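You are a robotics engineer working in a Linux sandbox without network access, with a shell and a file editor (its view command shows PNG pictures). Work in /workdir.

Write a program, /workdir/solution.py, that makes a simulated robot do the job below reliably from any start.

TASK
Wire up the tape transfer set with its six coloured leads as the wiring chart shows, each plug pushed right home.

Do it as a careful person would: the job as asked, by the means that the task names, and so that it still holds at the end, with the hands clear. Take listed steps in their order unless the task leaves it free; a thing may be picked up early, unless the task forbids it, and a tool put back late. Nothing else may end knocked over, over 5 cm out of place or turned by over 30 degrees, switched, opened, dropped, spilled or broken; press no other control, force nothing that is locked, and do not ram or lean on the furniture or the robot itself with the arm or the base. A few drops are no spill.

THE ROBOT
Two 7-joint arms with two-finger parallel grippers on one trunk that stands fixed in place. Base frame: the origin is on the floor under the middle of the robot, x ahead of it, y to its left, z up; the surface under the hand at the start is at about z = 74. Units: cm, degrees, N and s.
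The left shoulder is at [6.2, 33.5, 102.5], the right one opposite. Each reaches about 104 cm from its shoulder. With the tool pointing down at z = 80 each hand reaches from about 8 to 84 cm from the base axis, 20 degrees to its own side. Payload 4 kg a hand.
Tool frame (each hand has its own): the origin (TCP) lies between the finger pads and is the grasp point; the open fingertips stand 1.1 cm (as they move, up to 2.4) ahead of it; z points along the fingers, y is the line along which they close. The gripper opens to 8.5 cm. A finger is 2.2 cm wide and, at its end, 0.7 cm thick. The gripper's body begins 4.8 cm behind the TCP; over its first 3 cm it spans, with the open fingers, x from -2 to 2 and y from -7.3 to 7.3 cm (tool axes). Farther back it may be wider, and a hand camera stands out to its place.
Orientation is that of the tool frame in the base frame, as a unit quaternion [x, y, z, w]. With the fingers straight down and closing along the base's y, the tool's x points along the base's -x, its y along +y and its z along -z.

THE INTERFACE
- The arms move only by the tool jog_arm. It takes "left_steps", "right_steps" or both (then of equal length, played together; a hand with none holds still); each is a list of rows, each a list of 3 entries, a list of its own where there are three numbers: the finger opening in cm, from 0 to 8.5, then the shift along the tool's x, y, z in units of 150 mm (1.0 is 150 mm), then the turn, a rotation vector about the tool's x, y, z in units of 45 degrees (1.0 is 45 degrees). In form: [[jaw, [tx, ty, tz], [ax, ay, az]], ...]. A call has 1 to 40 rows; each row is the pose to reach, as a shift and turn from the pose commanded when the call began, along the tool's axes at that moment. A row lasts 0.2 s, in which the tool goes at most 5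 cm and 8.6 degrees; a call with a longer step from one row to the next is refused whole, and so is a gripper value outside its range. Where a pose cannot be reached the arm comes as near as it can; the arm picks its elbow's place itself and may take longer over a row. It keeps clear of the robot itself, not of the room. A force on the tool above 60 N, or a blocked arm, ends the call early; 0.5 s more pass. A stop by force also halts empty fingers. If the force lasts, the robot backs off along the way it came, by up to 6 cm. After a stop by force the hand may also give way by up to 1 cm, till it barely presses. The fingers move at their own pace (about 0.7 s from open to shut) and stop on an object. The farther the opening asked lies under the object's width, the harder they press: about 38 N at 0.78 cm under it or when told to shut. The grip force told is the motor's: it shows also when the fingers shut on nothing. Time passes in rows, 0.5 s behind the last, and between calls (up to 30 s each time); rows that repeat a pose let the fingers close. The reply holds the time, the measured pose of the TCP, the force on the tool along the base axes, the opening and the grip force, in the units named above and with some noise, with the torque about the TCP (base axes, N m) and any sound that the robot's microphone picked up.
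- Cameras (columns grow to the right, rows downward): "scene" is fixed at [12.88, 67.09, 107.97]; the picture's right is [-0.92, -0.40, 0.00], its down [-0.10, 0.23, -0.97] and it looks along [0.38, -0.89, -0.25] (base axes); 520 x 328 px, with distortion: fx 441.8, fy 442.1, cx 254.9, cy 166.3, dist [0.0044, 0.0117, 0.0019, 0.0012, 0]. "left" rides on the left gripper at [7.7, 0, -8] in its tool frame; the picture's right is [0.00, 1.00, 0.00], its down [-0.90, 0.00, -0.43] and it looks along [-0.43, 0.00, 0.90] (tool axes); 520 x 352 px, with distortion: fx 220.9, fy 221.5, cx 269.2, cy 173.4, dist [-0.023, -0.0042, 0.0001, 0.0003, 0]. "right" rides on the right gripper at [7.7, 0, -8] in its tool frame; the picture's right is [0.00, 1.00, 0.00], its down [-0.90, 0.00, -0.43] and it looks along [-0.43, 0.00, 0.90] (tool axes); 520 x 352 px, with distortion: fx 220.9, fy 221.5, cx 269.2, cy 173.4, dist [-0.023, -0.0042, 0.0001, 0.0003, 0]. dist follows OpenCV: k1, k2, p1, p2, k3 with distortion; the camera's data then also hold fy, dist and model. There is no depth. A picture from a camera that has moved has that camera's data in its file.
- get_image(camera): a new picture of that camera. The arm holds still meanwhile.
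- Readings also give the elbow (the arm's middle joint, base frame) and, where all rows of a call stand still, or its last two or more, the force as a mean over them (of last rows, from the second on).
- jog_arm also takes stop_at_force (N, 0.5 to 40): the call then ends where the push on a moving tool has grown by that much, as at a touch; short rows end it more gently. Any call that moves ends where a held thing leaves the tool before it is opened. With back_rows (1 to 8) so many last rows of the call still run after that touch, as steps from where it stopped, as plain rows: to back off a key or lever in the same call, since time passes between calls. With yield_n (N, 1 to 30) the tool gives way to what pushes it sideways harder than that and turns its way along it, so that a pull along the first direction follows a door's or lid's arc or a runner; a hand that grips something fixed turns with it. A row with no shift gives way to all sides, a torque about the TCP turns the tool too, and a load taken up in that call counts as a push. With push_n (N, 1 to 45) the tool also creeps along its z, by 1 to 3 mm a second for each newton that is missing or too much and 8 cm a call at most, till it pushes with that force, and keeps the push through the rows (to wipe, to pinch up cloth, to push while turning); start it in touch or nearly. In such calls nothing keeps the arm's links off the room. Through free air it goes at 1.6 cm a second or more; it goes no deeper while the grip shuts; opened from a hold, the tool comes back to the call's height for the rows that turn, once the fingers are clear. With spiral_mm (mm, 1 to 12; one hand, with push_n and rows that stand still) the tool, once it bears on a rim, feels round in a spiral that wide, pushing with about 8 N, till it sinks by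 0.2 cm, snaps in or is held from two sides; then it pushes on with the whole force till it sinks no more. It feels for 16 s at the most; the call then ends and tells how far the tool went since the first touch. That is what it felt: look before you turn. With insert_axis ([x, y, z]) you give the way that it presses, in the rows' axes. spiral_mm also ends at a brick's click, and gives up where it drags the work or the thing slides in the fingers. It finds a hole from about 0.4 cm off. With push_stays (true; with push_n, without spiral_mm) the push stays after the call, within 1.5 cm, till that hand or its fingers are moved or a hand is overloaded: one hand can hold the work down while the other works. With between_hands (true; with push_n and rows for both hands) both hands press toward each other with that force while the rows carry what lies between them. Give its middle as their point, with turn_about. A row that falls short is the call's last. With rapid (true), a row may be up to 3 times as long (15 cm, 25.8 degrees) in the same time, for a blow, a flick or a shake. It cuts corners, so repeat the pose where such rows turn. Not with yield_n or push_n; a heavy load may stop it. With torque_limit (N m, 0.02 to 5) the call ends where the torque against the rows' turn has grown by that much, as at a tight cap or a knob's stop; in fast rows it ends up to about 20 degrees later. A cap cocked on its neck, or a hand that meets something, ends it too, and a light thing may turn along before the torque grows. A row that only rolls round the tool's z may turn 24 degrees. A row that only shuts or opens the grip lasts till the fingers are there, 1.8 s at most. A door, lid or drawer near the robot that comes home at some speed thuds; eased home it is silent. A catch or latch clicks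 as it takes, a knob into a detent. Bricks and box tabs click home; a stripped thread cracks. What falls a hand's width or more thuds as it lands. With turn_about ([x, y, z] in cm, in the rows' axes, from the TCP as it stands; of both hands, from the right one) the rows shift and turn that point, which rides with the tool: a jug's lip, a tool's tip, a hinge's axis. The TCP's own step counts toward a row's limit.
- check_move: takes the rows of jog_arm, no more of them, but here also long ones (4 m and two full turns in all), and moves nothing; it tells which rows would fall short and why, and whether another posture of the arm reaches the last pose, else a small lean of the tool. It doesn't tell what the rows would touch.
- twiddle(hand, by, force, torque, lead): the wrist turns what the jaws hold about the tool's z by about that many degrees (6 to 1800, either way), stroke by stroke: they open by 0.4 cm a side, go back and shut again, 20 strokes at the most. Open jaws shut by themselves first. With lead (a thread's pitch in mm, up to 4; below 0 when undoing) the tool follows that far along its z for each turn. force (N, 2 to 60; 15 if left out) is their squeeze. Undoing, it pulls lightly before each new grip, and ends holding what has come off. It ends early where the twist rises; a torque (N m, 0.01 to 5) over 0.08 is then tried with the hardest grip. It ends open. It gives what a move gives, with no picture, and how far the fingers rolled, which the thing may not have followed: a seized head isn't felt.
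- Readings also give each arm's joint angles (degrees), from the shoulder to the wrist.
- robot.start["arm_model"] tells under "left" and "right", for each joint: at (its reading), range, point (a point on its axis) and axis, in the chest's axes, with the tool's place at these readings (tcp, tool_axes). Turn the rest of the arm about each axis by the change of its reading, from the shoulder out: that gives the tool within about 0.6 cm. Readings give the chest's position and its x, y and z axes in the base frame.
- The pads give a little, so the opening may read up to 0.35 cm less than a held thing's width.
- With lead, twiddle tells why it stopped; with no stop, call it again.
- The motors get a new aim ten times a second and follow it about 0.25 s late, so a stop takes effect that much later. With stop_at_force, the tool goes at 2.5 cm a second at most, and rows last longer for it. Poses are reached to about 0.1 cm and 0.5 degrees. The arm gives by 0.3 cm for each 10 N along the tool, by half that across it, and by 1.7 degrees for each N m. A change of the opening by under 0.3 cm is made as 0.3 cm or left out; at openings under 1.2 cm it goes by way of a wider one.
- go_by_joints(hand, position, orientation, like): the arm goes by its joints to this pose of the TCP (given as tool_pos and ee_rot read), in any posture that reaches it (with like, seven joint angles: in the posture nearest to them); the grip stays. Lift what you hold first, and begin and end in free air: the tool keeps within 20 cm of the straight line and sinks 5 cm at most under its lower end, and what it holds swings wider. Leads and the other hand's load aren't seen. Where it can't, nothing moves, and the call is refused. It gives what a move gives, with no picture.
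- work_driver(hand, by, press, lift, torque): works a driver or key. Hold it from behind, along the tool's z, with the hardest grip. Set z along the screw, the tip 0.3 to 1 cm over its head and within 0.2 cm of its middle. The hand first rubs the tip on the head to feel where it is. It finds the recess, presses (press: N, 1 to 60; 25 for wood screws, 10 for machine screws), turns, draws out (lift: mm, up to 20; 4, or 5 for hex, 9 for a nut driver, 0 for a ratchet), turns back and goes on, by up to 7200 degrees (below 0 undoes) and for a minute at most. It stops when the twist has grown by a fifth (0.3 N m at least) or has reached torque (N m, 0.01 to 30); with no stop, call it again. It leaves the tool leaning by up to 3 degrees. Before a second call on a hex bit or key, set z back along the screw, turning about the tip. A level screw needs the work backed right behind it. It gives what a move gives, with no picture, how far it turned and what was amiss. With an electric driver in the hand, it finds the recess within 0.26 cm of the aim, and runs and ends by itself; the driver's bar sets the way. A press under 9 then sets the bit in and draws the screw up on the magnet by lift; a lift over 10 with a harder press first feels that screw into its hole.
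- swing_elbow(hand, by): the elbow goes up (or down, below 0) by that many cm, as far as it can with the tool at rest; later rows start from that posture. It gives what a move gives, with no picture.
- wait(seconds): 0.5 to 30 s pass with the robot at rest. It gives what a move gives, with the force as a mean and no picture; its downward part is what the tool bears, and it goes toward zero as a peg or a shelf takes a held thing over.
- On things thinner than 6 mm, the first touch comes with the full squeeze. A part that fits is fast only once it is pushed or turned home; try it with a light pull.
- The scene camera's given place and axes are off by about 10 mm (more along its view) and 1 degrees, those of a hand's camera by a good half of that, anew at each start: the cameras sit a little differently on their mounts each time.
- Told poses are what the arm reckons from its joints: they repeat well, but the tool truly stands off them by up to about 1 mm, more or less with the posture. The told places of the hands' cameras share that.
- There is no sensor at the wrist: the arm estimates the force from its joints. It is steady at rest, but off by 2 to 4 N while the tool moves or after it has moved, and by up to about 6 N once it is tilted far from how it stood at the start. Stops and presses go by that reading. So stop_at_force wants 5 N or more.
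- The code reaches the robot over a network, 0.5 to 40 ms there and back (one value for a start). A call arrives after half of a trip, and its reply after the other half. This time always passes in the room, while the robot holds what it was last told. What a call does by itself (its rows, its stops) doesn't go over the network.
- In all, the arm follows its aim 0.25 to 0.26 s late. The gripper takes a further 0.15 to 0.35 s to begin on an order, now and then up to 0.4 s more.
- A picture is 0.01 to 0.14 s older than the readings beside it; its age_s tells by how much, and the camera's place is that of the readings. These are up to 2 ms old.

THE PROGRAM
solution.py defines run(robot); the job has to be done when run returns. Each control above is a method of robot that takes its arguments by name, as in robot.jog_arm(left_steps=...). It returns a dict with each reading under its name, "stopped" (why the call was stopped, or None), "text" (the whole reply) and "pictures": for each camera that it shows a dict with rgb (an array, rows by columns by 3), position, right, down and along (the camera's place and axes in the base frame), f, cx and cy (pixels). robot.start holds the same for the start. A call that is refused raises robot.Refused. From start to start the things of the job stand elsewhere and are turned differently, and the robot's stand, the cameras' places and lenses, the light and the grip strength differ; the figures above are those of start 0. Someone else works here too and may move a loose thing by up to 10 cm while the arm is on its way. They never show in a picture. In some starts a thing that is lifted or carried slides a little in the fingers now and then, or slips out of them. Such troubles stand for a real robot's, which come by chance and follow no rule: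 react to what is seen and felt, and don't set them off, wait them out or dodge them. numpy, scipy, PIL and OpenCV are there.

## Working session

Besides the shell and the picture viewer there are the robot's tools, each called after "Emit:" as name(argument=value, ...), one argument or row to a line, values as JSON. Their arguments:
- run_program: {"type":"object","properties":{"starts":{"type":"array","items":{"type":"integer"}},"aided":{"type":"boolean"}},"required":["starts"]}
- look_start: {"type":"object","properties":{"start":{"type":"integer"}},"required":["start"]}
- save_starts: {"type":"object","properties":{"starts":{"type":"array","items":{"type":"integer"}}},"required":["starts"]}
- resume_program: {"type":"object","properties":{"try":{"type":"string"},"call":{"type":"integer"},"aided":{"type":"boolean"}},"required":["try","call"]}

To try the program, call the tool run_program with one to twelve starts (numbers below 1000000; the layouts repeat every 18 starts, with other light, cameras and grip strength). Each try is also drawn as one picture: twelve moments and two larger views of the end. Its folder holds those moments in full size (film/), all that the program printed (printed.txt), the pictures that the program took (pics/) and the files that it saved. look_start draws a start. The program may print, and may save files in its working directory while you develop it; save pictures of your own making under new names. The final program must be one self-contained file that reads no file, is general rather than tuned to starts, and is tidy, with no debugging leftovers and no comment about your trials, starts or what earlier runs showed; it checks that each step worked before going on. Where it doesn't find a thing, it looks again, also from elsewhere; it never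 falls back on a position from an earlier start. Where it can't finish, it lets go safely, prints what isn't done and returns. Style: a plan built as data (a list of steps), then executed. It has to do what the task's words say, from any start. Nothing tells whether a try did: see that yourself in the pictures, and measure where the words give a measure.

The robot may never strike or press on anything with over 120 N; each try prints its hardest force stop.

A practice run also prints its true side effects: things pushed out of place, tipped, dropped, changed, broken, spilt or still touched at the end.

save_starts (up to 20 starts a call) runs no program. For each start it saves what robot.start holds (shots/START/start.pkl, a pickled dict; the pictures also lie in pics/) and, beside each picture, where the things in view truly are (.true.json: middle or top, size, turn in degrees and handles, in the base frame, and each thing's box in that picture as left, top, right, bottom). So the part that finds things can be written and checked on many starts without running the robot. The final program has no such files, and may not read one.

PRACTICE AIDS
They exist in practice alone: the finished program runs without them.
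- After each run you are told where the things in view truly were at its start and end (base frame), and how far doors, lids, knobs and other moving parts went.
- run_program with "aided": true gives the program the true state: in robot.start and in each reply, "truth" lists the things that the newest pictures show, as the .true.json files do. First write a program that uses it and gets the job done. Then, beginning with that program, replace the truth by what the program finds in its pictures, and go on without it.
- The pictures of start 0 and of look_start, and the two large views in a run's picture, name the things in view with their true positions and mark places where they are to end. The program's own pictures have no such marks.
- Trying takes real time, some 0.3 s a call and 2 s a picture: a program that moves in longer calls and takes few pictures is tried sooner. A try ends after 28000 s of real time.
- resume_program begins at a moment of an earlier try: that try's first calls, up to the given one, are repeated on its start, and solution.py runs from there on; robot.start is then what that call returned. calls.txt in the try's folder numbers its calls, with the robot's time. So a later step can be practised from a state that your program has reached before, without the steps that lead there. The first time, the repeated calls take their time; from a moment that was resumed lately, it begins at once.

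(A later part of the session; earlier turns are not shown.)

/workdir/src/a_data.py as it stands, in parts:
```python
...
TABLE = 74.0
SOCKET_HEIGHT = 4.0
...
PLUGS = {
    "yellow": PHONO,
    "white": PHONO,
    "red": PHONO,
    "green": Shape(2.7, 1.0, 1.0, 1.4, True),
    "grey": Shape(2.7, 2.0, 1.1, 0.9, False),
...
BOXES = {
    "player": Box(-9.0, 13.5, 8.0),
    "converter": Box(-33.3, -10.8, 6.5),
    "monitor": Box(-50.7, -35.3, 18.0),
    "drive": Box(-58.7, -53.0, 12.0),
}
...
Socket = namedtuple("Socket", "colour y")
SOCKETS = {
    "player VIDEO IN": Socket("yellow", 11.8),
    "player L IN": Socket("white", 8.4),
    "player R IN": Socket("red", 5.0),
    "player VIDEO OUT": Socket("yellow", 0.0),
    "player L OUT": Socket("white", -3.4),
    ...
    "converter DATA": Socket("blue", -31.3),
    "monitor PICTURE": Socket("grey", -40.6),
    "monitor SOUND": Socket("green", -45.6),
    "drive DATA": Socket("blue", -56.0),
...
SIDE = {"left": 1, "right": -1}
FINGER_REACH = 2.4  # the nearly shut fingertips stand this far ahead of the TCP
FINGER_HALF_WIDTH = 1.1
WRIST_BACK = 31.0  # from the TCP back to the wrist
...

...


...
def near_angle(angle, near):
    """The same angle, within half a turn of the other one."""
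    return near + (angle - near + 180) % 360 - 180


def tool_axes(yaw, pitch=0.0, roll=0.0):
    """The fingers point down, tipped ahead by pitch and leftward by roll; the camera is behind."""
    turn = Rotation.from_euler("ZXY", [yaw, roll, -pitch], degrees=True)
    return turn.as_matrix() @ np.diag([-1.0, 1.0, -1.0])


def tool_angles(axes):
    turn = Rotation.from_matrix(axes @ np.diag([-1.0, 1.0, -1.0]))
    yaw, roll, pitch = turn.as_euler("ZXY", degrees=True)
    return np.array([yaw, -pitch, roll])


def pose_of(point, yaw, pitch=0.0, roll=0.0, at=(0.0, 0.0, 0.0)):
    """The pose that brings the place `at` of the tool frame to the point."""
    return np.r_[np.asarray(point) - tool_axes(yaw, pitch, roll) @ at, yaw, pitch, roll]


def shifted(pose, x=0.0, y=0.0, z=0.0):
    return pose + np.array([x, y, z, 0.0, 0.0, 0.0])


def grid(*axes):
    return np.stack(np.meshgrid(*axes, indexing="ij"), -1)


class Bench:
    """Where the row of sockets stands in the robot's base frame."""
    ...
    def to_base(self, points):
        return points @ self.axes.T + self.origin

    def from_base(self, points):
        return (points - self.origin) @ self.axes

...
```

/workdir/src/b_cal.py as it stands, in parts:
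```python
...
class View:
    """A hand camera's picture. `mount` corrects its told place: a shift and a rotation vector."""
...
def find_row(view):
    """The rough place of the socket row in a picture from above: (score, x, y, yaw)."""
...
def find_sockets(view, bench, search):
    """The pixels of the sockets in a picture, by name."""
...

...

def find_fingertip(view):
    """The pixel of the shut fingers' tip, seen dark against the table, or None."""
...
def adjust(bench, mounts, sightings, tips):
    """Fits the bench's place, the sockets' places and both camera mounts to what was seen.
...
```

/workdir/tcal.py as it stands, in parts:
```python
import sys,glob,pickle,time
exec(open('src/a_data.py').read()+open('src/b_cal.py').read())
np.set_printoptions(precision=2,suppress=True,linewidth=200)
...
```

View /workdir/v/m.png

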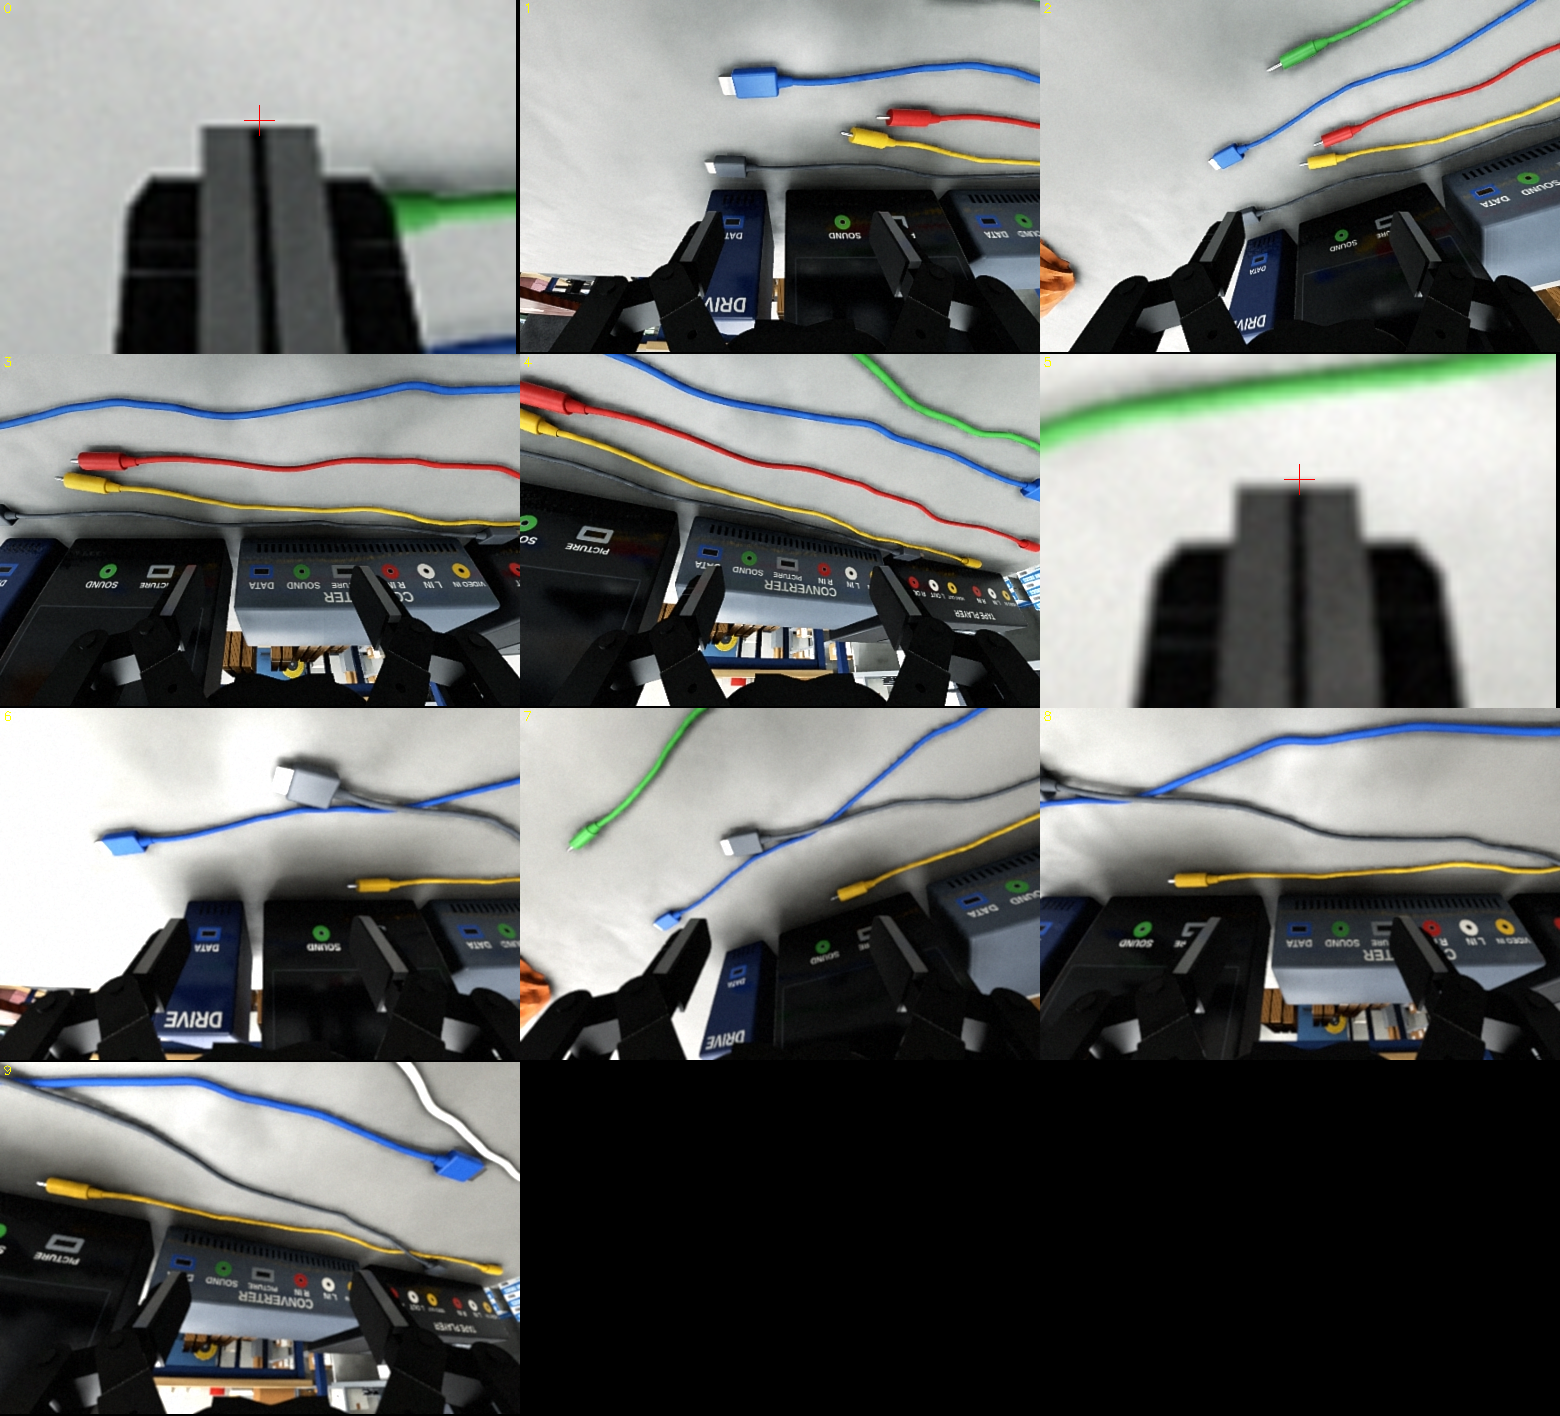

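```bash
cd /workdir && ls src && python - <<'EOF'
import re
p='src/a_data.py'; s=open(p).read()
s=s.replace('Socket("grey", -40.5)','Socket("grey", -40.6)').replace('Socket("green", -45.5)','Socket("green", -45.6)')
s=s.replace('''ARM_SPAN = (26.0, 71.5)  # usable distances between shoulder and wrist
''','''ARM_SPAN = (26.5, 71.0)  # usable distances between shoulder and wrist
SHOULDER = np.array([6.0, 33.0, 102.5])
CAMERA = (7.7, 0.0, -8.0)
FINGERTIPS = (0.0, 0.0, FINGER_REACH)

# The shut gripper's outline: distance from the fingertips, half depth, half width, and
# how much of the opening adds to that half width.
OUTLINE = np.array([[0.0, 1.1, 0.65, 0.5], [0.9, 1.1, 1.2, 0.5], [3.7, 1.2, 1.3, 0.5],
                    [5.1, 2.0, 3.1, 0.5], [8.8, 2.0, 6.0, 0.2], [10.2, 3.8, 6.0, 0.2],
                    [16.0, 4.7, 4.7, 0.0], [24.0, 4.7, 4.7, 0.0]])
''')
open(p,'w').write(s)
p='src/b_cal.py'; s=open(p).read()
s=s.replace("FINGERTIP = np.array([FINGER_HALF_WIDTH, 0.0, FINGER_REACH])  # the shut tips' edge nearest the camera","TIP_EDGE = np.array([FINGER_HALF_WIDTH, 0.0, 2.32])  # the shut fingertips' edge next to the camera")
s=re.sub(r'FINGERTIP\b','TIP_EDGE',s)
open(p,'w').write(s)
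EOF
sed -i 's/FINGERTIP\b/TIP_EDGE/g' tcal.py
cat > src/d_arm.py <<'EOF'


# ---------------------------------------------------------------- moving

def between(poses, step, turn):
    """The poses along straight lines through the given ones, without the first."""
    path = []
    for start, end in zip(poses, poses[1:]):
        way = end - start
        count = max(1, int(np.ceil(max(np.linalg.norm(way[:3]) / step, np.linalg.norm(way[3:]) / turn))))
        path += [start + way * (k + 1) / count for k in range(count)]
    return path


def gripper_hull(opening):
    """Points on the outside of the gripper, its camera and the wrist, in the tool frame."""
    points = list(grid([5.0, 10.5], [-2.5, 0.0, 2.5], [-6.5, -11.5]).reshape(-1, 3))
    for back in np.r_[OUTLINE[:, 0], 2.3, 7.0, 13.0, 20.0]:
        depth, width, share = (np.interp(back, OUTLINE[:, 0], column) for column in OUTLINE[:, 1:].T)
        width += share * opening
        corner = 1.0 if back < 10 else 0.72
        rim = [(0, 1), (0, -1), (1, 0), (-1, 0)] + list(corner * grid([-1, 1], [-1, 1]).reshape(-1, 2))
        points += [(a * depth, b * width, FINGER_REACH - back) for a, b in rim]
    return np.array(points)


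def hits(pose, opening, plugged=(), margin=0.3):
    """Whether the hand would touch one of the boxes, or a plug in one of the given sockets."""
    x, y, z = (gripper_hull(opening) @ tool_axes(*pose[3:]).T + pose[:3]).T
    blocks = [(0.0, box.right - 1, box.left + 1, TABLE + box.height) for box in BOXES.values()]
    blocks += [(-5.0, SOCKETS[name].y - 1.5, SOCKETS[name].y + 1.5, TABLE + SOCKET_HEIGHT + 0.6)
               for name in plugged]
    return any(((x > front - margin) & (y > right) & (y < left) & (z < top + margin)).any()
               for front, right, left, top in blocks)


class Arm:
    """One arm, commanded by poses of the bench frame."""

    def __init__(self, robot, bench, hand):
        self.robot, self.bench, self.hand, self.side = robot, bench, hand, SIDE[hand]
        self.reply = robot.start
        self.mount = np.zeros(6)
        self.opening = min(self.width(), 8.5)
        self.aim = self.tool()
        self.parked = False

    def tool(self):
        """The measured place and axes of the tool in the base frame."""
        return (np.array(self.reply[self.hand + "_tool_pos"]),
                Rotation.from_quat(self.reply[self.hand + "_ee_rot"]).as_matrix())

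    def width(self):
        return self.reply[self.hand + "_width"]

    def force(self):
        return np.array(self.reply[self.hand + "_force"]) @ self.bench.axes

    def heard(self, sound):
        return any(sound in line for line in self.reply["text"].splitlines() if "heard" in line)

    def wrap(self, yaw):
        """The heading within the range that this wrist turns through."""
        return near_angle(yaw, 115 * self.side)

    def in_bench(self, tool):
        yaw, pitch, roll = tool_angles(self.bench.axes.T @ tool[1])
        return np.r_[self.bench.from_base(tool[0]), self.wrap(yaw), pitch, roll]

    def in_base(self, pose):
        return self.bench.to_base(pose[:3]), self.bench.axes @ tool_axes(*pose[3:])

    def commanded(self):
        return self.in_bench(self.aim)

    def measured(self):
        return self.in_bench(self.tool())

    def bearing(self, point):
        """The heading from the shoulder to a point."""
        way = np.asarray(point)[:2] - self.bench.from_base(SHOULDER * [1, self.side, 1])[:2]
        return np.degrees(np.arctan2(way[1], way[0]))

    def easy_yaw(self, point):
        """The heading nearest to straight ahead that leaves the wrist some room to turn."""
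        return self.side * max(0.0, self.side * self.bearing(point) - 10)

    def reaches(self, pose):
        position, axes = self.in_base(pose)
        wrist = position - WRIST_BACK * axes[:, 2] - SHOULDER * [1, self.side, 1]
        return (ARM_SPAN[0] < np.linalg.norm(wrist) < ARM_SPAN[1] and np.hypot(*wrist[:2]) > 12
                and self.side * (pose[3] - self.bearing(pose)) > -50)

    def move(self, *poses, opening=None, step=4.0, turn=8.0, hold=1, **options):
        """Goes through the poses in straight lines. False if it was stopped or fell short."""
        if opening is not None:
            self.opening = opening
        path = between([self.commanded(), *(poses or [self.commanded()])], step, turn)
        path += path[-1:] * hold
        self.parked = False
        for first in range(0, len(path), 20):
            origin, axes = self.aim
            aims = [self.in_base(pose) for pose in path[first:first + 20]]
            rows = [[self.opening, list((position - origin) @ axes / 15),
                     list(Rotation.from_matrix(axes.T @ frame).as_rotvec(degrees=True) / 45)]
                    for position, frame in aims]
            self.reply = self.robot.jog_arm(**{self.hand + "_steps": rows}, **options)
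            self.aim = aims[-1]
            miss = self.measured() - self.commanded()
            if (self.reply["stopped"] or np.abs(miss[3:]).max() > 8
                    or np.linalg.norm(miss[:3]) > 0.6 + 0.1 * np.linalg.norm(self.force())):
                self.aim = self.tool()
                return False
        return True

    def settle(self, pose):
        """Trims the pose in free air until the readings agree with it."""
        for _ in range(3):
            miss = self.measured() - pose
            if np.abs(miss[:3]).max() < 0.04 and np.abs(miss[3:]).max() < 0.4:
                break
            self.aim = self.tool()
            self.move(pose, step=1.0, hold=1)
        return np.abs((self.measured() - pose)[:3]).max() < 0.2

    def travel(self, pose, opening=None, plugged=()):
        """Goes to a pose, as high on the way as the boxes demand."""
        start = self.commanded()
        widest = max(self.width(), opening or 0.0)
        for height in (83.0, 86.0, 90.0, 94.0, 99.0):
            ways = [np.r_[end[:2], max(end[2], height), end[3:]] for end in (start, pose)]
            path = between(ways, 2.0, 8.0)[:-1]
            if not any(hits(way, widest, plugged, 0.0) for way in path):
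                break
        return self.move(*ways, pose, opening=opening)

    def park(self):
        """Takes the empty hand high up to its own side, in a posture with room in every joint."""
        if self.parked:
            return
        if self.commanded()[2] < 99:
            self.move(shifted(self.commanded(), z=100 - self.commanded()[2]))
        axes = tool_axes(35.0 * self.side)
        self.reply = self.robot.go_by_joints(
            hand=self.hand, position=[38.0, 43.0 * self.side, 107.0],
            orientation=list(Rotation.from_matrix(axes).as_quat()), like=[-17, 15, 0, 90, 0, 75, 160])
        self.aim = self.tool()
        self.parked = True

    def look(self):
        picture = self.robot.get_image(camera=self.hand)["pictures"][self.hand]
        return View(picture, self.hand, self.tool(), self.width(), self.mount)
EOF
cat > src/e_survey.py <<'EOF'


# ---------------------------------------------------------------- finding the sockets

# Camera places (x, y, z, yaw, pitch). These are in the base frame, as the bench is still unknown.
ROW_LOOKS = [("left", 36, 12, 110, 0, -12), ("right", 36, -12, 110, 0, -12),
             ("left", 45, 25, 112, 0, -5), ("right", 45, -30, 112, 0, -5),
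             ("left", 28, 0, 108, 0, -5), ("right", 28, -25, 108, 0, -5)]
SOCKET_LOOKS = {
    "left": [(-21, 2, 98, 15, -2), (-12, -3, 95, 0, 4), (-17, -14, 91, 0, 15),
             (-13, -26, 95, 0, 14), (-20, -34, 98, 25, 20)],
    "right": [(-21, -50, 98, -15, -2), (-14, -52, 96, -10, 8), (-18, -42, 92, 0, 18),
              (-12, -18, 95, 0, 10), (-20, -10, 98, -25, 20)],
}
TIP_LOOKS = [(-28, 88), (-22, 86), (-16, 90)]  # the TCP's x and z; the table is the background


def camera_pose(x, y, z, yaw, pitch):
    return pose_of((x, y, z), yaw, pitch, at=CAMERA)


def find_bench(bench, arms):
    """Looks from above until the row of sockets stands out. False if it never does."""
    found = []
    for hand, *place in ROW_LOOKS:
        arm = arms[hand]
        arm.travel(camera_pose(*place), opening=0.0)
        found.append(find_row(arm.look()))
        arm.park()
        if len(found) > 1 and max(found)[0] > 2.3:
            break
    bench.place(*max(found)[1:])
    return max(found)[0] > 1.4


def calibrate(bench, arms):
    """Measures the sockets' places and the cameras' mounts. False if the pictures disagree."""
    views, tips = [], []
    for arm in arms.values():
        y = SOCKET_LOOKS[arm.hand][0][1] - 6 * arm.side
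        for x, z in TIP_LOOKS:
            arm.travel(np.array([x, y, z, 20.0 * arm.side, 5.0, 0.0]), opening=0.0)
            view = arm.look()
            pixel = find_fingertip(view)
            if pixel is not None:
                tips.append((view, pixel))
                break
        for place in SOCKET_LOOKS[arm.hand]:
            if arm.reaches(camera_pose(*place)) and arm.travel(camera_pose(*place)):
                views.append(arm.look())
        arm.park()
    mounts = {hand: arm.mount for hand, arm in arms.items()}
    for search in (2.5, 0.8, 0.4):
        sightings = [(view, find_sockets(view, bench, search)) for view in views]
        if not any(pixels for _, pixels in sightings):
            return False
        miss = adjust(bench, mounts, sightings, tips)
    return miss < 0.5 and all(
        sum(len(pixels) for view, pixels in sightings if view.hand == hand) >= 6 for hand in arms)
EOF
cat > dev.py <<'EOF'


# ================= development harness
import sys, os, pickle, time, traceback
np.set_printoptions(precision=2, suppress=True, linewidth=220)
DEV = dict(n=0, truth={}, t0=time.time())
LOG = open('out.txt', 'w', buffering=1)
def log(*a): print(*a, file=LOG)
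def _truth(r):
    T = r.get('truth')
    if T: DEV['last_truth'] = T
_move = Arm.move
def move(self, *poses, **kw):
    ok = _move(self, *poses, **kw); r = self.reply
    w = poses[-1] if poses else self.commanded()
    ex = [l for l in r['text'].split('\n') if not l.startswith(('left', 'right', 'chest', 'time_s'))]
    log('   ', self.hand[0], sys._getframe(1).f_code.co_name, '' if ok else 'FAIL', w, 'e', (self.measured()-w), 'F', self.force().round(1), 'w', self.width(),
        'q', np.round(r[self.hand+'_joint angles']).astype(int) if not ok else '', ' '.join(ex), 't', r['time_s'])
    return ok
Arm.move = move
def look(self):
    r = self.robot.get_image(camera=self.hand); _truth(r)
    v = View(r['pictures'][self.hand], self.hand, self.tool(), self.width(), self.mount)
    f = sys._getframe(1); name = DEV.get('tag') or f.f_code.co_name
    pickle.dump(dict(picture=v.picture, hand=self.hand, tool=self.tool(), opening=self.width(), mount=self.mount.copy(),
                     bench=(*self.bench.origin[:2], self.bench.yaw), socket_y=dict(self.bench.socket_y), truth=r.get('truth'), t=self.reply['time_s']), open('snap_%03d_%s.pkl' % (DEV['n'], name), 'wb'))
    log('  LOOK', DEV['n'], name); DEV['n'] += 1
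    return v
Arm.look = look
def short(x):
    if isinstance(x, (list, tuple)) and not hasattr(x, '_fields'): return '[' + ', '.join(short(y) for y in x[:5]) + ']'
    if hasattr(x, '_fields'): return type(x).__name__ + '(' + ', '.join(short(y) for y in x) + ')'
    if isinstance(x, (float, np.floating)): return '%.2f' % x
    if isinstance(x, np.ndarray): return str(x) if x.size < 9 else 'arr%s' % (x.shape,)
    if isinstance(x, Arm): return x.hand
    if isinstance(x, (str, int, bool, np.bool_, type(None))): return str(x)
    return '.'
def traced(f):
    def g(*a, **k):
        r = f(*a, **k); log(' ', f.__name__, short(a), '->', short(r)); return r
    return g
for _n in ('find_row', 'adjust', 'find_fingertip', 'calibrate', 'find_plugs', 'fit_plug', 'socket_offset'):
    if _n in globals(): globals()[_n] = traced(globals()[_n])
EOF
cat > x_survey.py <<'EOF'

def run(robot):
    bench = Bench(); arms = {h: Arm(robot, bench, h) for h in SIDE}
    for a in sorted(arms.values(), key=lambda a: a.side * a.commanded()[1]): a.park(); log(a.reply[a.hand+'_joint angles'], a.reply['time_s'])
    find_bench(bench, arms); print(calibrate(bench, arms), bench.origin, bench.yaw)
    log(bench.socket_y, [a.mount for a in arms.values()])
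    for a in arms.values():
        T = []
        for y, z, p in ((-6, 110, -4), (-4, 100, -8)) if a.side > 0 else ((-48, 110, -4), (-48, 100, -8)):
            DEV['tag'] = 'out'; a.travel(camera_pose(-20 if z > 105 else -15, y, z, a.easy_yaw((-20, y)), p), opening=0.); a.look(); T += DEV['last_truth']
        for col in PLUGS:
            P = [(bench.from_base(np.array(t['centre'])), t['yaw'] + 90) for t in T if t['name'] == col + ' plug']
            P = [p for p in P if (p[0][1] > -25) == (a.side > 0)]
            if not P: log('no truth', col); continue
            c, yaw = P[0]; yaw = a.wrap(yaw)
            for back, H, pitch in ((0, 20, -12), (3, 20, -5), (6, 20, 0), (9, 20, 5), (12, 20, 10), (-4, 20, -25)):
                pose = camera_pose(c[0] - back, c[1] - 2 * a.side, TABLE + H, a.easy_yaw(c), pitch)
                if a.reaches(pose) and not hits(pose, 0, margin=1):
                    DEV['tag'] = 'close_' + col; a.travel(pose, opening=0.); a.look(); break
            pose = pose_of(np.r_[c[:2], TABLE + 6], yaw, 8, at=FINGERTIPS)
            if a.reaches(pose) and not hits(pose, 3, margin=1) and col in ('grey', 'white', 'blue', 'yellow' if a.side > 0 else 'green'):
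                DEV['tag'] = 'pre_' + col; a.travel(pose, opening=PLUGS[col].width + 1); a.look()
        a.park()
EOF
cat > build.sh <<'EOF'
#!/bin/bash
# build.sh [extra files] : final sources, then the extras
cd /workdir; cat src/*.py "$@" > solution.py && python -c "import ast;ast.parse(open('solution.py').read())" && wc -l solution.py
EOF
chmod +x build.sh; ./build.sh dev.py x_survey.py
```

```text
a_data.py
b_cal.py
621 solution.py
```

Emit:
run_program(
  starts=[19,20,21,22,23,24,28,29,30,31,32,33],
  aided=true,
)

```text
start 19: the program ran to its end; ended at 120 s after 76 calls; force stops 0; side effects: none; picture: runs/012_start19/film.png
truly, at the start (base frame, cm): yellow lead middle [38.2, 6.3, 74.3]; yellow plug middle [36.0, 30.4, 74.6], turned 5.0 degrees; yellow plug middle [40.3, -17.8, 74.6], turned -175.0 degrees; white lead middle [26.6, -3.8, 74.4]; white plug middle [24.5, 20.0, 74.6], turned 2.0 degrees; white plug middle [35.5, -25.3, 74.6], turned -139.0 degrees; red lead middle [36.5, -4.6, 74.3]; red plug middle [34.4, 19.5, 74.6], turned 4.0 degrees; red plug middle [38.1, -28.6, 74.6], turned -176.0 degrees; grey lead middle [46.2, -17.4, 74.3]; grey plug middle [46.6, 6.7, 74.5], turned -1.0 degrees; grey plug middle [45.8, -41.5, 74.5], turned 179.0 degrees; green lead middle [26.4, -18.2, 74.2]; green plug middle [27.0, 6.1, 74.5], turned -1.0 degrees; green plug middle [25.8, -42.6, 74.5], turned 179.0 degrees; blue lead middle [34.8, -13.6, 74.3]
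truly, at the end (base frame, cm): yellow lead middle [38.2, 6.3, 74.3]; yellow plug middle [36.0, 30.4, 74.6], turned 5.0 degrees; yellow plug middle [40.3, -17.8, 74.6], turned -175.0 degrees; white lead middle [26.6, -3.8, 74.4]; white plug middle [24.5, 20.0, 74.6], turned 2.0 degrees; white plug middle [35.5, -25.3, 74.6], turned -139.0 degrees; red lead middle [36.5, -4.6, 74.3]; red plug middle [34.4, 19.5, 74.6], turned 4.0 degrees; red plug middle [38.1, -28.6, 74.6], turned -176.0 degrees; grey lead middle [46.2, -17.4, 74.3]; grey plug middle [46.6, 6.7, 74.5], turned -1.0 degrees; grey plug middle [45.8, -41.5, 74.5], turned 179.0 degrees; green lead middle [26.4, -18.2, 74.2]; green plug middle [27.0, 6.1, 74.5], turned -1.0 degrees; green plug middle [25.8, -42.6, 74.5], turned 179.0 degrees; blue lead middle [34.8, -13.6, 74.3]
True [51.37 18.07  0.  ] 0.05692927891704658

start 20: the program ran to its end; ended at 106 s after 74 calls; force stops 0; side effects: none; picture: runs/012_start20/film.png
truly, at the start (base frame, cm): yellow lead middle [52.7, -2.6, 74.3]; yellow plug middle [54.6, 21.5, 74.6], turned -3.0 degrees; yellow plug middle [48.9, -26.4, 74.6], turned 166.0 degrees; white lead middle [32.5, -4.8, 74.3]; white plug middle [34.2, 19.3, 74.6], turned -4.0 degrees; white plug middle [30.5, -28.9, 74.6], turned 176.0 degrees; red lead middle [47.9, 0.1, 74.3]; red plug middle [48.6, 24.2, 74.6], turned -2.0 degrees; red plug middle [47.0, -24.0, 74.6], turned 178.0 degrees; grey lead middle [54.0, -13.8, 74.3]; grey plug middle [55.4, 10.3, 74.7], turned -1.0 degrees; grey plug middle [52.4, -37.9, 74.5], turned 177.0 degrees; green lead middle [39.9, -0.1, 74.2]; green plug middle [40.4, 24.2, 74.5], turned -1.0 degrees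; green plug middle [39.4, -24.4, 74.5], turned 179.0 degrees; blue lead middle [43.3, -10.6, 74.2]
truly, at the end (base frame, cm): yellow lead middle [52.7, -2.6, 74.3]; yellow plug middle [54.6, 21.5, 74.6], turned -3.0 degrees; yellow plug middle [48.9, -26.4, 74.6], turned 166.0 degrees; white lead middle [32.5, -4.8, 74.3]; white plug middle [30.5, -28.9, 74.6], turned 176.0 degrees; red lead middle [47.9, 0.1, 74.3]; red plug middle [48.6, 24.2, 74.6], turned -2.0 degrees; red plug middle [47.0, -24.0, 74.6], turned 178.0 degrees; grey lead middle [54.0, -13.8, 74.3]; grey plug middle [55.4, 10.3, 74.7], turned -1.0 degrees; grey plug middle [52.4, -37.9, 74.5], turned 177.0 degrees; green lead middle [39.9, -0.1, 74.2]; green plug middle [39.4, -24.4, 74.5], turned 179.0 degrees; blue lead middle [43.3, -10.6, 74.2]; blue plug middle [42.1, 13.5, 74.4], turned 3.0 degrees; blue plug middle [44.5, -34.7, 74.4], turned -177.0 degrees
True [56.43 18.12  0.  ] 0.017404666211611904

start 21: the program ran to its end; ended at 111 s after 77 calls; force stops 0; side effects: none; picture: runs/012_start21/film.png
truly, at the start (base frame, cm): yellow lead middle [58.8, 4.1, 74.3]; yellow plug middle [62.8, 27.8, 74.6], turned -13.0 degrees; yellow plug middle [57.4, -19.9, 74.6], turned -177.0 degrees; white lead middle [38.6, 3.6, 74.3]; white plug middle [40.8, 27.6, 74.6], turned -6.0 degrees; white plug middle [36.2, -20.4, 74.6], turned 174.0 degrees; red lead middle [48.3, 3.0, 74.4]; red plug middle [48.6, 27.1, 74.6], turned -2.0 degrees; red plug middle [45.7, -20.9, 74.6], turned 175.0 degrees; grey lead middle [62.3, -3.2, 74.3]; grey plug middle [64.8, 20.7, 74.5], turned -9.0 degrees; grey plug middle [61.3, -27.3, 74.5], turned 179.0 degrees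; green lead middle [48.8, -15.0, 74.2]; green plug middle [42.9, 8.4, 74.5], turned 5.0 degrees; green plug middle [56.0, -38.2, 74.5], turned -165.0 degrees; blue lead middle [52.0, -3.3, 74.2]
truly, at the end (base frame, cm): yellow lead middle [58.8, 4.1, 74.3]; yellow plug middle [62.8, 27.8, 74.6], turned -13.0 degrees; yellow plug middle [57.4, -19.9, 74.6], turned -177.0 degrees; white lead middle [38.6, 3.6, 74.3]; white plug middle [40.8, 27.6, 74.6], turned -6.0 degrees; white plug middle [36.2, -20.4, 74.6], turned 174.0 degrees; red lead middle [48.3, 3.0, 74.4]; red plug middle [48.6, 27.1, 74.6], turned -2.0 degrees; red plug middle [45.7, -20.9, 74.6], turned 175.0 degrees; grey lead middle [62.3, -3.2, 74.3]; grey plug middle [64.8, 20.7, 74.5], turned -9.0 degrees; grey plug middle [61.3, -27.3, 74.5], turned 179.0 degrees; green lead middle [48.8, -15.0, 74.2]; green plug middle [42.9, 8.4, 74.5], turned 5.0 degrees; green plug middle [56.0, -38.2, 74.5], turned -165.0 degrees; blue lead middle [52.0, -3.3, 74.2]
True [66.41 23.13  0.  ] 0.05656120192586028

start 22: the program ran to its end; ended at 129 s after 80 calls; force stops 0; side effects: none; picture: runs/012_start22/film.png
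truly, at the start (base frame, cm): yellow lead middle [44.0, -11.8, 74.3]; yellow plug middle [43.0, 12.3, 74.6], turned 2.0 degrees; yellow plug middle [44.9, -36.0, 74.6], turned -178.0 degrees; white lead middle [33.4, -9.9, 74.3]; white plug middle [30.0, 14.0, 74.6], turned 8.0 degrees; white plug middle [36.6, -33.8, 74.6], turned -172.0 degrees; red lead middle [35.5, -2.5, 74.3]; red plug middle [31.9, 21.3, 74.6], turned 8.0 degrees; red plug middle [39.0, -26.4, 74.6], turned -172.0 degrees; grey lead middle [50.1, -21.2, 74.3]; grey plug middle [51.0, 2.9, 74.5], turned -2.0 degrees; grey plug middle [49.3, -45.3, 74.5], turned 178.0 degrees; green lead middle [30.7, -25.2, 74.2]; green plug middle [26.4, -1.2, 74.5], turned 10.0 degrees; green plug middle [35.1, -49.2, 74.5], turned -170.0 degrees; blue lead middle [41.9, -19.9, 74.2]
truly, at the end (base frame, cm): yellow lead middle [44.0, -11.8, 74.3]; yellow plug middle [43.0, 12.3, 74.6], turned 2.0 degrees; yellow plug middle [44.9, -36.0, 74.6], turned -178.0 degrees; white lead middle [33.4, -9.9, 74.3]; white plug middle [30.0, 14.0, 74.6], turned 8.0 degrees; white plug middle [36.6, -33.8, 74.6], turned -172.0 degrees; red lead middle [35.5, -2.5, 74.3]; red plug middle [31.9, 21.3, 74.6], turned 8.0 degrees; red plug middle [39.0, -26.4, 74.6], turned -172.0 degrees; grey lead middle [50.1, -21.2, 74.3]; grey plug middle [51.0, 2.9, 74.5], turned -2.0 degrees; grey plug middle [49.3, -45.3, 74.5], turned 178.0 degrees; green lead middle [30.7, -25.2, 74.2]; green plug middle [26.4, -1.2, 74.5], turned 10.0 degrees; green plug middle [35.1, -49.2, 74.5], turned -170.0 degrees; blue lead middle [41.9, -19.9, 74.2]
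True [56.54 13.15  0.  ] -0.07581283524644986

start 23: the program ran to its end; ended at 142 s after 78 calls; force stops 0; side effects: none; picture: runs/012_start23/film.png
truly, at the start (base frame, cm): yellow lead middle [43.2, -14.3, 74.6]; yellow plug middle [45.5, 9.6, 74.6], turned -2.0 degrees; yellow plug middle [41.1, -38.3, 74.6], turned -175.0 degrees; white lead middle [26.3, -14.5, 74.3]; white plug middle [21.1, 9.0, 74.6], turned 12.0 degrees; white plug middle [31.4, -38.1, 74.6], turned -168.0 degrees; red lead middle [33.7, -7.6, 74.3]; red plug middle [35.6, 16.5, 74.6], turned -5.0 degrees; red plug middle [31.7, -31.6, 74.6], turned 175.0 degrees; grey lead middle [43.5, -21.5, 74.3]; grey plug middle [43.2, 2.6, 74.5], turned 0.0 degrees; grey plug middle [45.9, -45.2, 74.6], turned -163.0 degrees; green lead middle [32.1, -28.1, 74.2]; green plug middle [25.6, -4.6, 74.5], turned 16.0 degrees; green plug middle [38.6, -51.5, 74.5], turned -165.0 degrees; blue lead middle [41.1, -28.7, 74.3]
truly, at the end (base frame, cm): yellow lead middle [43.2, -14.3, 74.6]; yellow plug middle [45.5, 9.6, 74.6], turned -2.0 degrees; yellow plug middle [41.1, -38.3, 74.6], turned -175.0 degrees; white lead middle [26.3, -14.5, 74.3]; white plug middle [21.1, 9.0, 74.6], turned 12.0 degrees; white plug middle [31.4, -38.1, 74.6], turned -168.0 degrees; red lead middle [33.7, -7.6, 74.3]; red plug middle [35.6, 16.5, 74.6], turned -5.0 degrees; red plug middle [31.7, -31.6, 74.6], turned 175.0 degrees; grey lead middle [43.5, -21.5, 74.3]; grey plug middle [43.2, 2.6, 74.5], turned 0.0 degrees; grey plug middle [45.9, -45.2, 74.6], turned -163.0 degrees; green lead middle [32.1, -28.1, 74.2]; green plug middle [25.6, -4.6, 74.5], turned 16.0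 degrees; green plug middle [38.6, -51.5, 74.5], turned -165.0 degrees; blue lead middle [41.1, -28.7, 74.3]
True [51.41  8.02  0.  ] 0.02897325317152033

start 24: the program ran to its end; ended at 119 s after 78 calls; force stops 0; side effects: none; picture: runs/012_start24/film.png
truly, at the start (base frame, cm): yellow lead middle [54.2, 6.6, 74.3]; yellow plug middle [59.1, 30.3, 74.6], turned -12.0 degrees; yellow plug middle [49.1, -17.0, 74.6], turned 168.0 degrees; white lead middle [33.1, -6.2, 74.3]; white plug middle [33.0, 18.0, 74.6], turned 0.0 degrees; white plug middle [32.9, -30.3, 74.6], turned 180.0 degrees; red lead middle [41.6, -3.0, 74.3]; red plug middle [40.5, 21.1, 74.6], turned 3.0 degrees; red plug middle [42.7, -27.2, 74.6], turned -177.0 degrees; grey lead middle [58.0, -4.4, 74.3]; grey plug middle [58.2, 19.7, 74.7], turned -2.0 degrees; grey plug middle [58.4, -28.5, 74.5], turned -179.0 degrees; green lead middle [40.3, -17.3, 74.2]; green plug middle [39.2, 7.1, 74.5], turned 3.0 degrees; green plug middle [41.4, -41.6, 74.5], turned -177.0 degrees; blue lead middle [46.6, -18.8, 74.2]
truly, at the end (base frame, cm): yellow lead middle [54.2, 6.6, 74.3]; yellow plug middle [59.1, 30.3, 74.6], turned -12.0 degrees; yellow plug middle [49.1, -17.0, 74.6], turned 168.0 degrees; white lead middle [33.1, -6.2, 74.3]; white plug middle [33.0, 18.0, 74.6], turned 0.0 degrees; white plug middle [32.9, -30.3, 74.6], turned 180.0 degrees; red lead middle [41.6, -3.0, 74.3]; red plug middle [40.5, 21.1, 74.6], turned 3.0 degrees; red plug middle [42.7, -27.2, 74.6], turned -177.0 degrees; grey lead middle [58.0, -4.4, 74.3]; grey plug middle [58.2, 19.7, 74.7], turned -2.0 degrees; grey plug middle [58.4, -28.5, 74.5], turned -179.0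 degrees; green lead middle [40.3, -17.3, 74.2]; green plug middle [39.2, 7.1, 74.5], turned 3.0 degrees; green plug middle [41.4, -41.6, 74.5], turned -177.0 degrees; blue lead middle [46.6, -18.8, 74.2]
True [61.46 30.07  0.  ] -0.04527982045897413

start 28: the program ran to its end; ended at 121 s after 79 calls; force stops 0; side effects: none; picture: runs/012_start28/film.png
truly, at the start (base frame, cm): yellow lead middle [57.9, 2.0, 74.3]; yellow plug middle [52.5, 25.6, 74.6], turned 13.0 degrees; yellow plug middle [63.3, -21.5, 74.6], turned -167.0 degrees; white lead middle [37.4, 0.6, 74.3]; white plug middle [35.9, 24.8, 74.6], turned 3.0 degrees; white plug middle [38.7, -23.5, 74.6], turned -177.0 degrees; red lead middle [42.9, 2.7, 74.3]; red plug middle [41.9, 26.8, 74.6], turned 2.0 degrees; red plug middle [43.8, -21.4, 74.6], turned -178.0 degrees; grey lead middle [63.4, -8.4, 74.3]; grey plug middle [64.7, 15.7, 74.5], turned -3.0 degrees; grey plug middle [62.0, -32.5, 74.5], turned 177.0 degrees; green lead middle [53.9, -18.4, 74.3]; green plug middle [48.6, 4.9, 74.5], turned 1.0 degrees; green plug middle [57.3, -41.9, 74.5], turned 173.0 degrees; blue lead middle [51.3, -14.1, 74.2]
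truly, at the end (base frame, cm): yellow lead middle [57.9, 2.0, 74.3]; yellow plug middle [52.5, 25.6, 74.6], turned 13.0 degrees; yellow plug middle [63.3, -21.5, 74.6], turned -167.0 degrees; white lead middle [37.4, 0.6, 74.3]; white plug middle [35.9, 24.8, 74.6], turned 3.0 degrees; white plug middle [38.7, -23.5, 74.6], turned -177.0 degrees; red lead middle [42.9, 2.7, 74.3]; red plug middle [41.9, 26.8, 74.6], turned 2.0 degrees; red plug middle [43.8, -21.4, 74.6], turned -178.0 degrees; grey lead middle [63.4, -8.4, 74.3]; grey plug middle [64.7, 15.7, 74.5], turned -3.0 degrees; grey plug middle [62.0, -32.5, 74.5], turned 177.0 degrees; green lead middle [53.9, -18.4, 74.3]; green plug middle [57.3, -41.9, 74.5], turned 173.0 degrees; blue lead middle [51.3, -14.1, 74.2]; blue plug middle [52.3, 10.0, 74.4], turned -2.0 degrees
True [66.28 17.99  0.  ] 0.06521458886563074

start 29: the program ran to its end; ended at 121 s after 77 calls; force stops 0; side effects: none; picture: runs/012_start29/film.png
truly, at the start (base frame, cm): yellow lead middle [47.7, -15.9, 74.3]; yellow plug middle [46.3, 8.2, 74.6], turned 3.0 degrees; yellow plug middle [48.9, -40.0, 74.6], turned -177.0 degrees; white lead middle [33.2, -7.5, 74.3]; white plug middle [35.2, 16.6, 74.6], turned -5.0 degrees; white plug middle [31.1, -31.5, 74.6], turned 175.0 degrees; red lead middle [42.7, -19.9, 74.3]; red plug middle [41.9, 4.2, 74.6], turned 2.0 degrees; red plug middle [43.5, -44.1, 74.6], turned -178.0 degrees; grey lead middle [56.5, -18.1, 74.3]; grey plug middle [57.8, 5.9, 74.5], turned -1.0 degrees; grey plug middle [54.8, -42.1, 74.5], turned 175.0 degrees; green lead middle [35.0, -28.9, 74.2]; green plug middle [36.9, -4.6, 74.5], turned -4.0 degrees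; green plug middle [33.1, -53.1, 74.5], turned 175.0 degrees; blue lead middle [58.9, -28.5, 74.2]
truly, at the end (base frame, cm): yellow lead middle [47.7, -15.9, 74.3]; yellow plug middle [46.3, 8.2, 74.6], turned 3.0 degrees; yellow plug middle [48.9, -40.0, 74.6], turned -177.0 degrees; white lead middle [33.2, -7.5, 74.3]; white plug middle [35.2, 16.6, 74.6], turned -5.0 degrees; white plug middle [31.1, -31.5, 74.6], turned 175.0 degrees; red lead middle [42.7, -19.9, 74.3]; red plug middle [41.9, 4.2, 74.6], turned 2.0 degrees; red plug middle [43.5, -44.1, 74.6], turned -178.0 degrees; grey lead middle [56.5, -18.1, 74.3]; grey plug middle [57.8, 5.9, 74.5], turned -1.0 degrees; grey plug middle [54.8, -42.1, 74.5], turned 175.0 degrees; green lead middle [35.0, -28.9, 74.2]; green plug middle [36.9, -4.6, 74.5], turned -4.0 degrees; green plug middle [33.1, -53.1, 74.5], turned 175.0 degrees; blue lead middle [58.9, -28.5, 74.2]
True [61.45  8.15  0.  ] 0.018089192348288846

start 30: the program ran to its end; ended at 140 s after 80 calls; force stops 0; side effects: none; picture: runs/012_start30/film.png
truly, at the start (base frame, cm): yellow lead middle [47.8, 11.4, 74.3]; yellow plug middle [46.7, 35.5, 74.6], turned 2.0 degrees; yellow plug middle [48.6, -12.7, 74.6], turned -178.0 degrees; white lead middle [31.8, 7.0, 74.5]; white plug middle [35.9, 30.3, 74.6], turned -6.0 degrees; white plug middle [19.3, -11.9, 74.7], turned 119.0 degrees; red lead middle [28.3, 13.6, 74.3]; red plug middle [31.6, 37.6, 74.6], turned -8.0 degrees; red plug middle [24.8, -10.3, 74.6], turned 172.0 degrees; grey lead middle [44.0, 3.8, 74.4]; grey plug middle [49.0, 27.4, 74.6], turned -15.0 degrees; grey plug middle [39.1, -19.7, 74.6], turned 167.0 degrees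; green lead middle [29.5, -8.9, 74.2]; green plug middle [29.4, 15.3, 74.5], turned -3.0 degrees; green plug middle [32.2, -33.1, 74.5], turned -175.0 degrees; blue lead middle [39.6, -9.6, 74.2]
truly, at the end (base frame, cm): yellow lead middle [47.8, 11.4, 74.3]; yellow plug middle [46.7, 35.5, 74.6], turned 2.0 degrees; yellow plug middle [48.6, -12.7, 74.6], turned -178.0 degrees; white lead middle [31.8, 7.0, 74.5]; white plug middle [35.9, 30.3, 74.6], turned -6.0 degrees; white plug middle [19.3, -11.9, 74.7], turned 119.0 degrees; red lead middle [28.3, 13.6, 74.3]; red plug middle [24.8, -10.3, 74.6], turned 172.0 degrees; grey lead middle [44.0, 3.8, 74.4]; grey plug middle [49.0, 27.4, 74.6], turned -15.0 degrees; grey plug middle [39.1, -19.7, 74.6], turned 167.0 degrees; green lead middle [29.5, -8.9, 74.2]; green plug middle [29.4, 15.3, 74.5], turned -3.0 degrees; green plug middle [32.2, -33.1, 74.5], turned -175.0 degrees; blue lead middle [39.6, -9.6, 74.2]; blue plug middle [36.8, 14.3, 74.4], turned 3.0 degrees
True [51.49 28.12  0.  ] -0.052534498760984656

start 31: the program ran to its end; ended at 129 s after 80 calls; force stops 0; side effects: none; picture: runs/012_start31/film.png
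truly, at the start (base frame, cm): yellow lead middle [47.4, -0.7, 74.3]; yellow plug middle [47.2, 23.4, 74.6], turned 1.0 degrees; yellow plug middle [50.8, -24.3, 74.6], turned -158.0 degrees; white lead middle [33.1, -3.7, 74.3]; white plug middle [35.2, -27.8, 74.6], turned -175.0 degrees; red lead middle [38.4, -3.1, 74.3]; red plug middle [38.3, 21.0, 74.6], turned 0.0 degrees; red plug middle [38.4, -27.3, 74.6], turned -180.0 degrees; grey lead middle [48.6, -9.2, 74.3]; grey plug middle [49.8, 14.5, 74.5], turned -7.0 degrees; grey plug middle [46.7, -32.9, 74.5], turned 170.0 degrees; green lead middle [32.9, -18.0, 74.2]; green plug middle [31.5, 6.3, 74.5], turned 3.0 degrees; green plug middle [34.3, -42.3, 74.5], turned -177.0 degrees; blue lead middle [50.7, -19.0, 74.4]; blue plug middle [46.2, 4.5, 74.7], turned 15.0 degrees
truly, at the end (base frame, cm): yellow lead middle [47.4, -0.7, 74.3]; yellow plug middle [47.2, 23.4, 74.6], turned 1.0 degrees; yellow plug middle [50.8, -24.3, 74.6], turned -158.0 degrees; white lead middle [33.1, -3.7, 74.3]; white plug middle [30.8, 20.3, 74.6], turned 5.0 degrees; white plug middle [35.2, -27.8, 74.6], turned -175.0 degrees; red lead middle [38.4, -3.1, 74.3]; red plug middle [38.3, 21.0, 74.6], turned 0.0 degrees; red plug middle [38.4, -27.3, 74.6], turned -180.0 degrees; grey lead middle [48.6, -9.2, 74.3]; grey plug middle [49.8, 14.5, 74.5], turned -7.0 degrees; grey plug middle [46.7, -32.9, 74.5], turned 170.0 degrees; green lead middle [32.9, -18.0, 74.2]; green plug middle [31.5, 6.3, 74.5], turned 3.0 degrees; green plug middle [34.3, -42.3, 74.5], turned -177.0 degrees; blue lead middle [50.7, -19.0, 74.4]
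True [56.37 17.98  0.  ] 0.024082116359319106

start 32: the program ran to its end; ended at 124 s after 81 calls; force stops 0; side effects: none; picture: runs/012_start32/film.png
truly, at the start (base frame, cm): yellow lead middle [57.1, 10.4, 74.3]; yellow plug middle [58.1, 34.5, 74.6], turned -3.0 degrees; yellow plug middle [55.9, -13.7, 74.6], turned 177.0 degrees; white lead middle [41.9, 10.5, 74.3]; white plug middle [43.5, 34.6, 74.6], turned -4.0 degrees; white plug middle [40.0, -13.6, 74.6], turned 176.0 degrees; red lead middle [49.0, 13.2, 74.3]; red plug middle [50.4, 37.2, 74.6], turned 1.0 degrees; red plug middle [47.7, -10.9, 74.6], turned 177.0 degrees; grey lead middle [61.7, 2.0, 74.3]; grey plug middle [60.1, 26.1, 74.5], turned 4.0 degrees; grey plug middle [63.3, -22.0, 74.5], turned -176.0 degrees; green lead middle [53.0, 2.9, 74.3]; green plug middle [48.9, 26.6, 74.5], turned 4.0 degrees; green plug middle [53.9, -21.0, 74.5], turned 172.0 degrees; blue lead middle [52.9, -3.9, 74.3]
truly, at the end (base frame, cm): yellow lead middle [57.1, 10.4, 74.3]; yellow plug middle [58.1, 34.5, 74.6], turned -3.0 degrees; yellow plug middle [55.9, -13.7, 74.6], turned 177.0 degrees; white lead middle [41.9, 10.5, 74.3]; white plug middle [43.5, 34.6, 74.6], turned -4.0 degrees; white plug middle [40.0, -13.6, 74.6], turned 176.0 degrees; red lead middle [49.0, 13.2, 74.3]; red plug middle [50.4, 37.2, 74.6], turned 1.0 degrees; red plug middle [47.7, -10.9, 74.6], turned 177.0 degrees; grey lead middle [61.7, 2.0, 74.3]; grey plug middle [60.1, 26.1, 74.5], turned 4.0 degrees; grey plug middle [63.3, -22.0, 74.5], turned -176.0 degrees; green lead middle [53.0, 2.9, 74.3]; green plug middle [48.9, 26.6, 74.5], turned 4.0 degrees; green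 plug middle [53.9, -21.0, 74.5], turned 172.0 degrees; blue lead middle [52.9, -3.9, 74.3]
True [66.39 28.06  0.  ] 0.007499791367642949

start 33: the program ran to its end; ended at 116 s after 76 calls; force stops 0; side effects: none; picture: runs/012_start33/film.png
truly, at the start (base frame, cm): yellow lead middle [43.1, 11.0, 74.3]; yellow plug middle [42.3, 34.8, 74.6], turned -11.0 degrees; yellow plug middle [45.3, -12.6, 74.6], turned 173.0 degrees; white lead middle [34.2, -6.9, 74.3]; white plug middle [28.1, 16.5, 74.6], turned 14.0 degrees; white plug middle [40.1, -30.3, 74.6], turned -166.0 degrees; red lead middle [43.9, 11.2, 74.4]; red plug middle [49.6, 34.6, 74.6], turned -13.0 degrees; red plug middle [38.6, -12.3, 74.6], turned 169.0 degrees; grey lead middle [52.0, -12.1, 74.3]; grey plug middle [52.9, 11.9, 74.8], turned -6.0 degrees; grey plug middle [52.7, -36.2, 74.5], turned -180.0 degrees; green lead middle [28.8, 3.7, 74.2]; green plug middle [25.7, 27.8, 74.5], turned 7.0 degrees; green plug middle [32.0, -20.4, 74.5], turned -173.0 degrees; blue lead middle [53.2, 2.9, 74.2]
truly, at the end (base frame, cm): yellow lead middle [43.1, 11.0, 74.3]; yellow plug middle [45.3, -12.6, 74.6], turned 173.0 degrees; white lead middle [34.2, -6.9, 74.3]; white plug middle [28.1, 16.5, 74.6], turned 14.0 degrees; white plug middle [40.1, -30.3, 74.6], turned -166.0 degrees; red lead middle [43.9, 11.2, 74.4]; red plug middle [49.6, 34.6, 74.6], turned -13.0 degrees; red plug middle [38.6, -12.3, 74.6], turned 169.0 degrees; grey lead middle [52.0, -12.1, 74.3]; grey plug middle [52.9, 11.9, 74.8], turned -6.0 degrees; grey plug middle [52.7, -36.2, 74.5], turned -180.0 degrees; green lead middle [28.8, 3.7, 74.2]; green plug middle [32.0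, -20.4, 74.5], turned -173.0 degrees; blue lead middle [53.2, 2.9, 74.2]; blue plug middle [52.2, 26.9, 74.4], turned -2.0 degrees; blue plug middle [55.4, -21.1, 74.4], turned -175.0 degrees
True [56.39 23.08  0.  ] 0.042917441843519595
```

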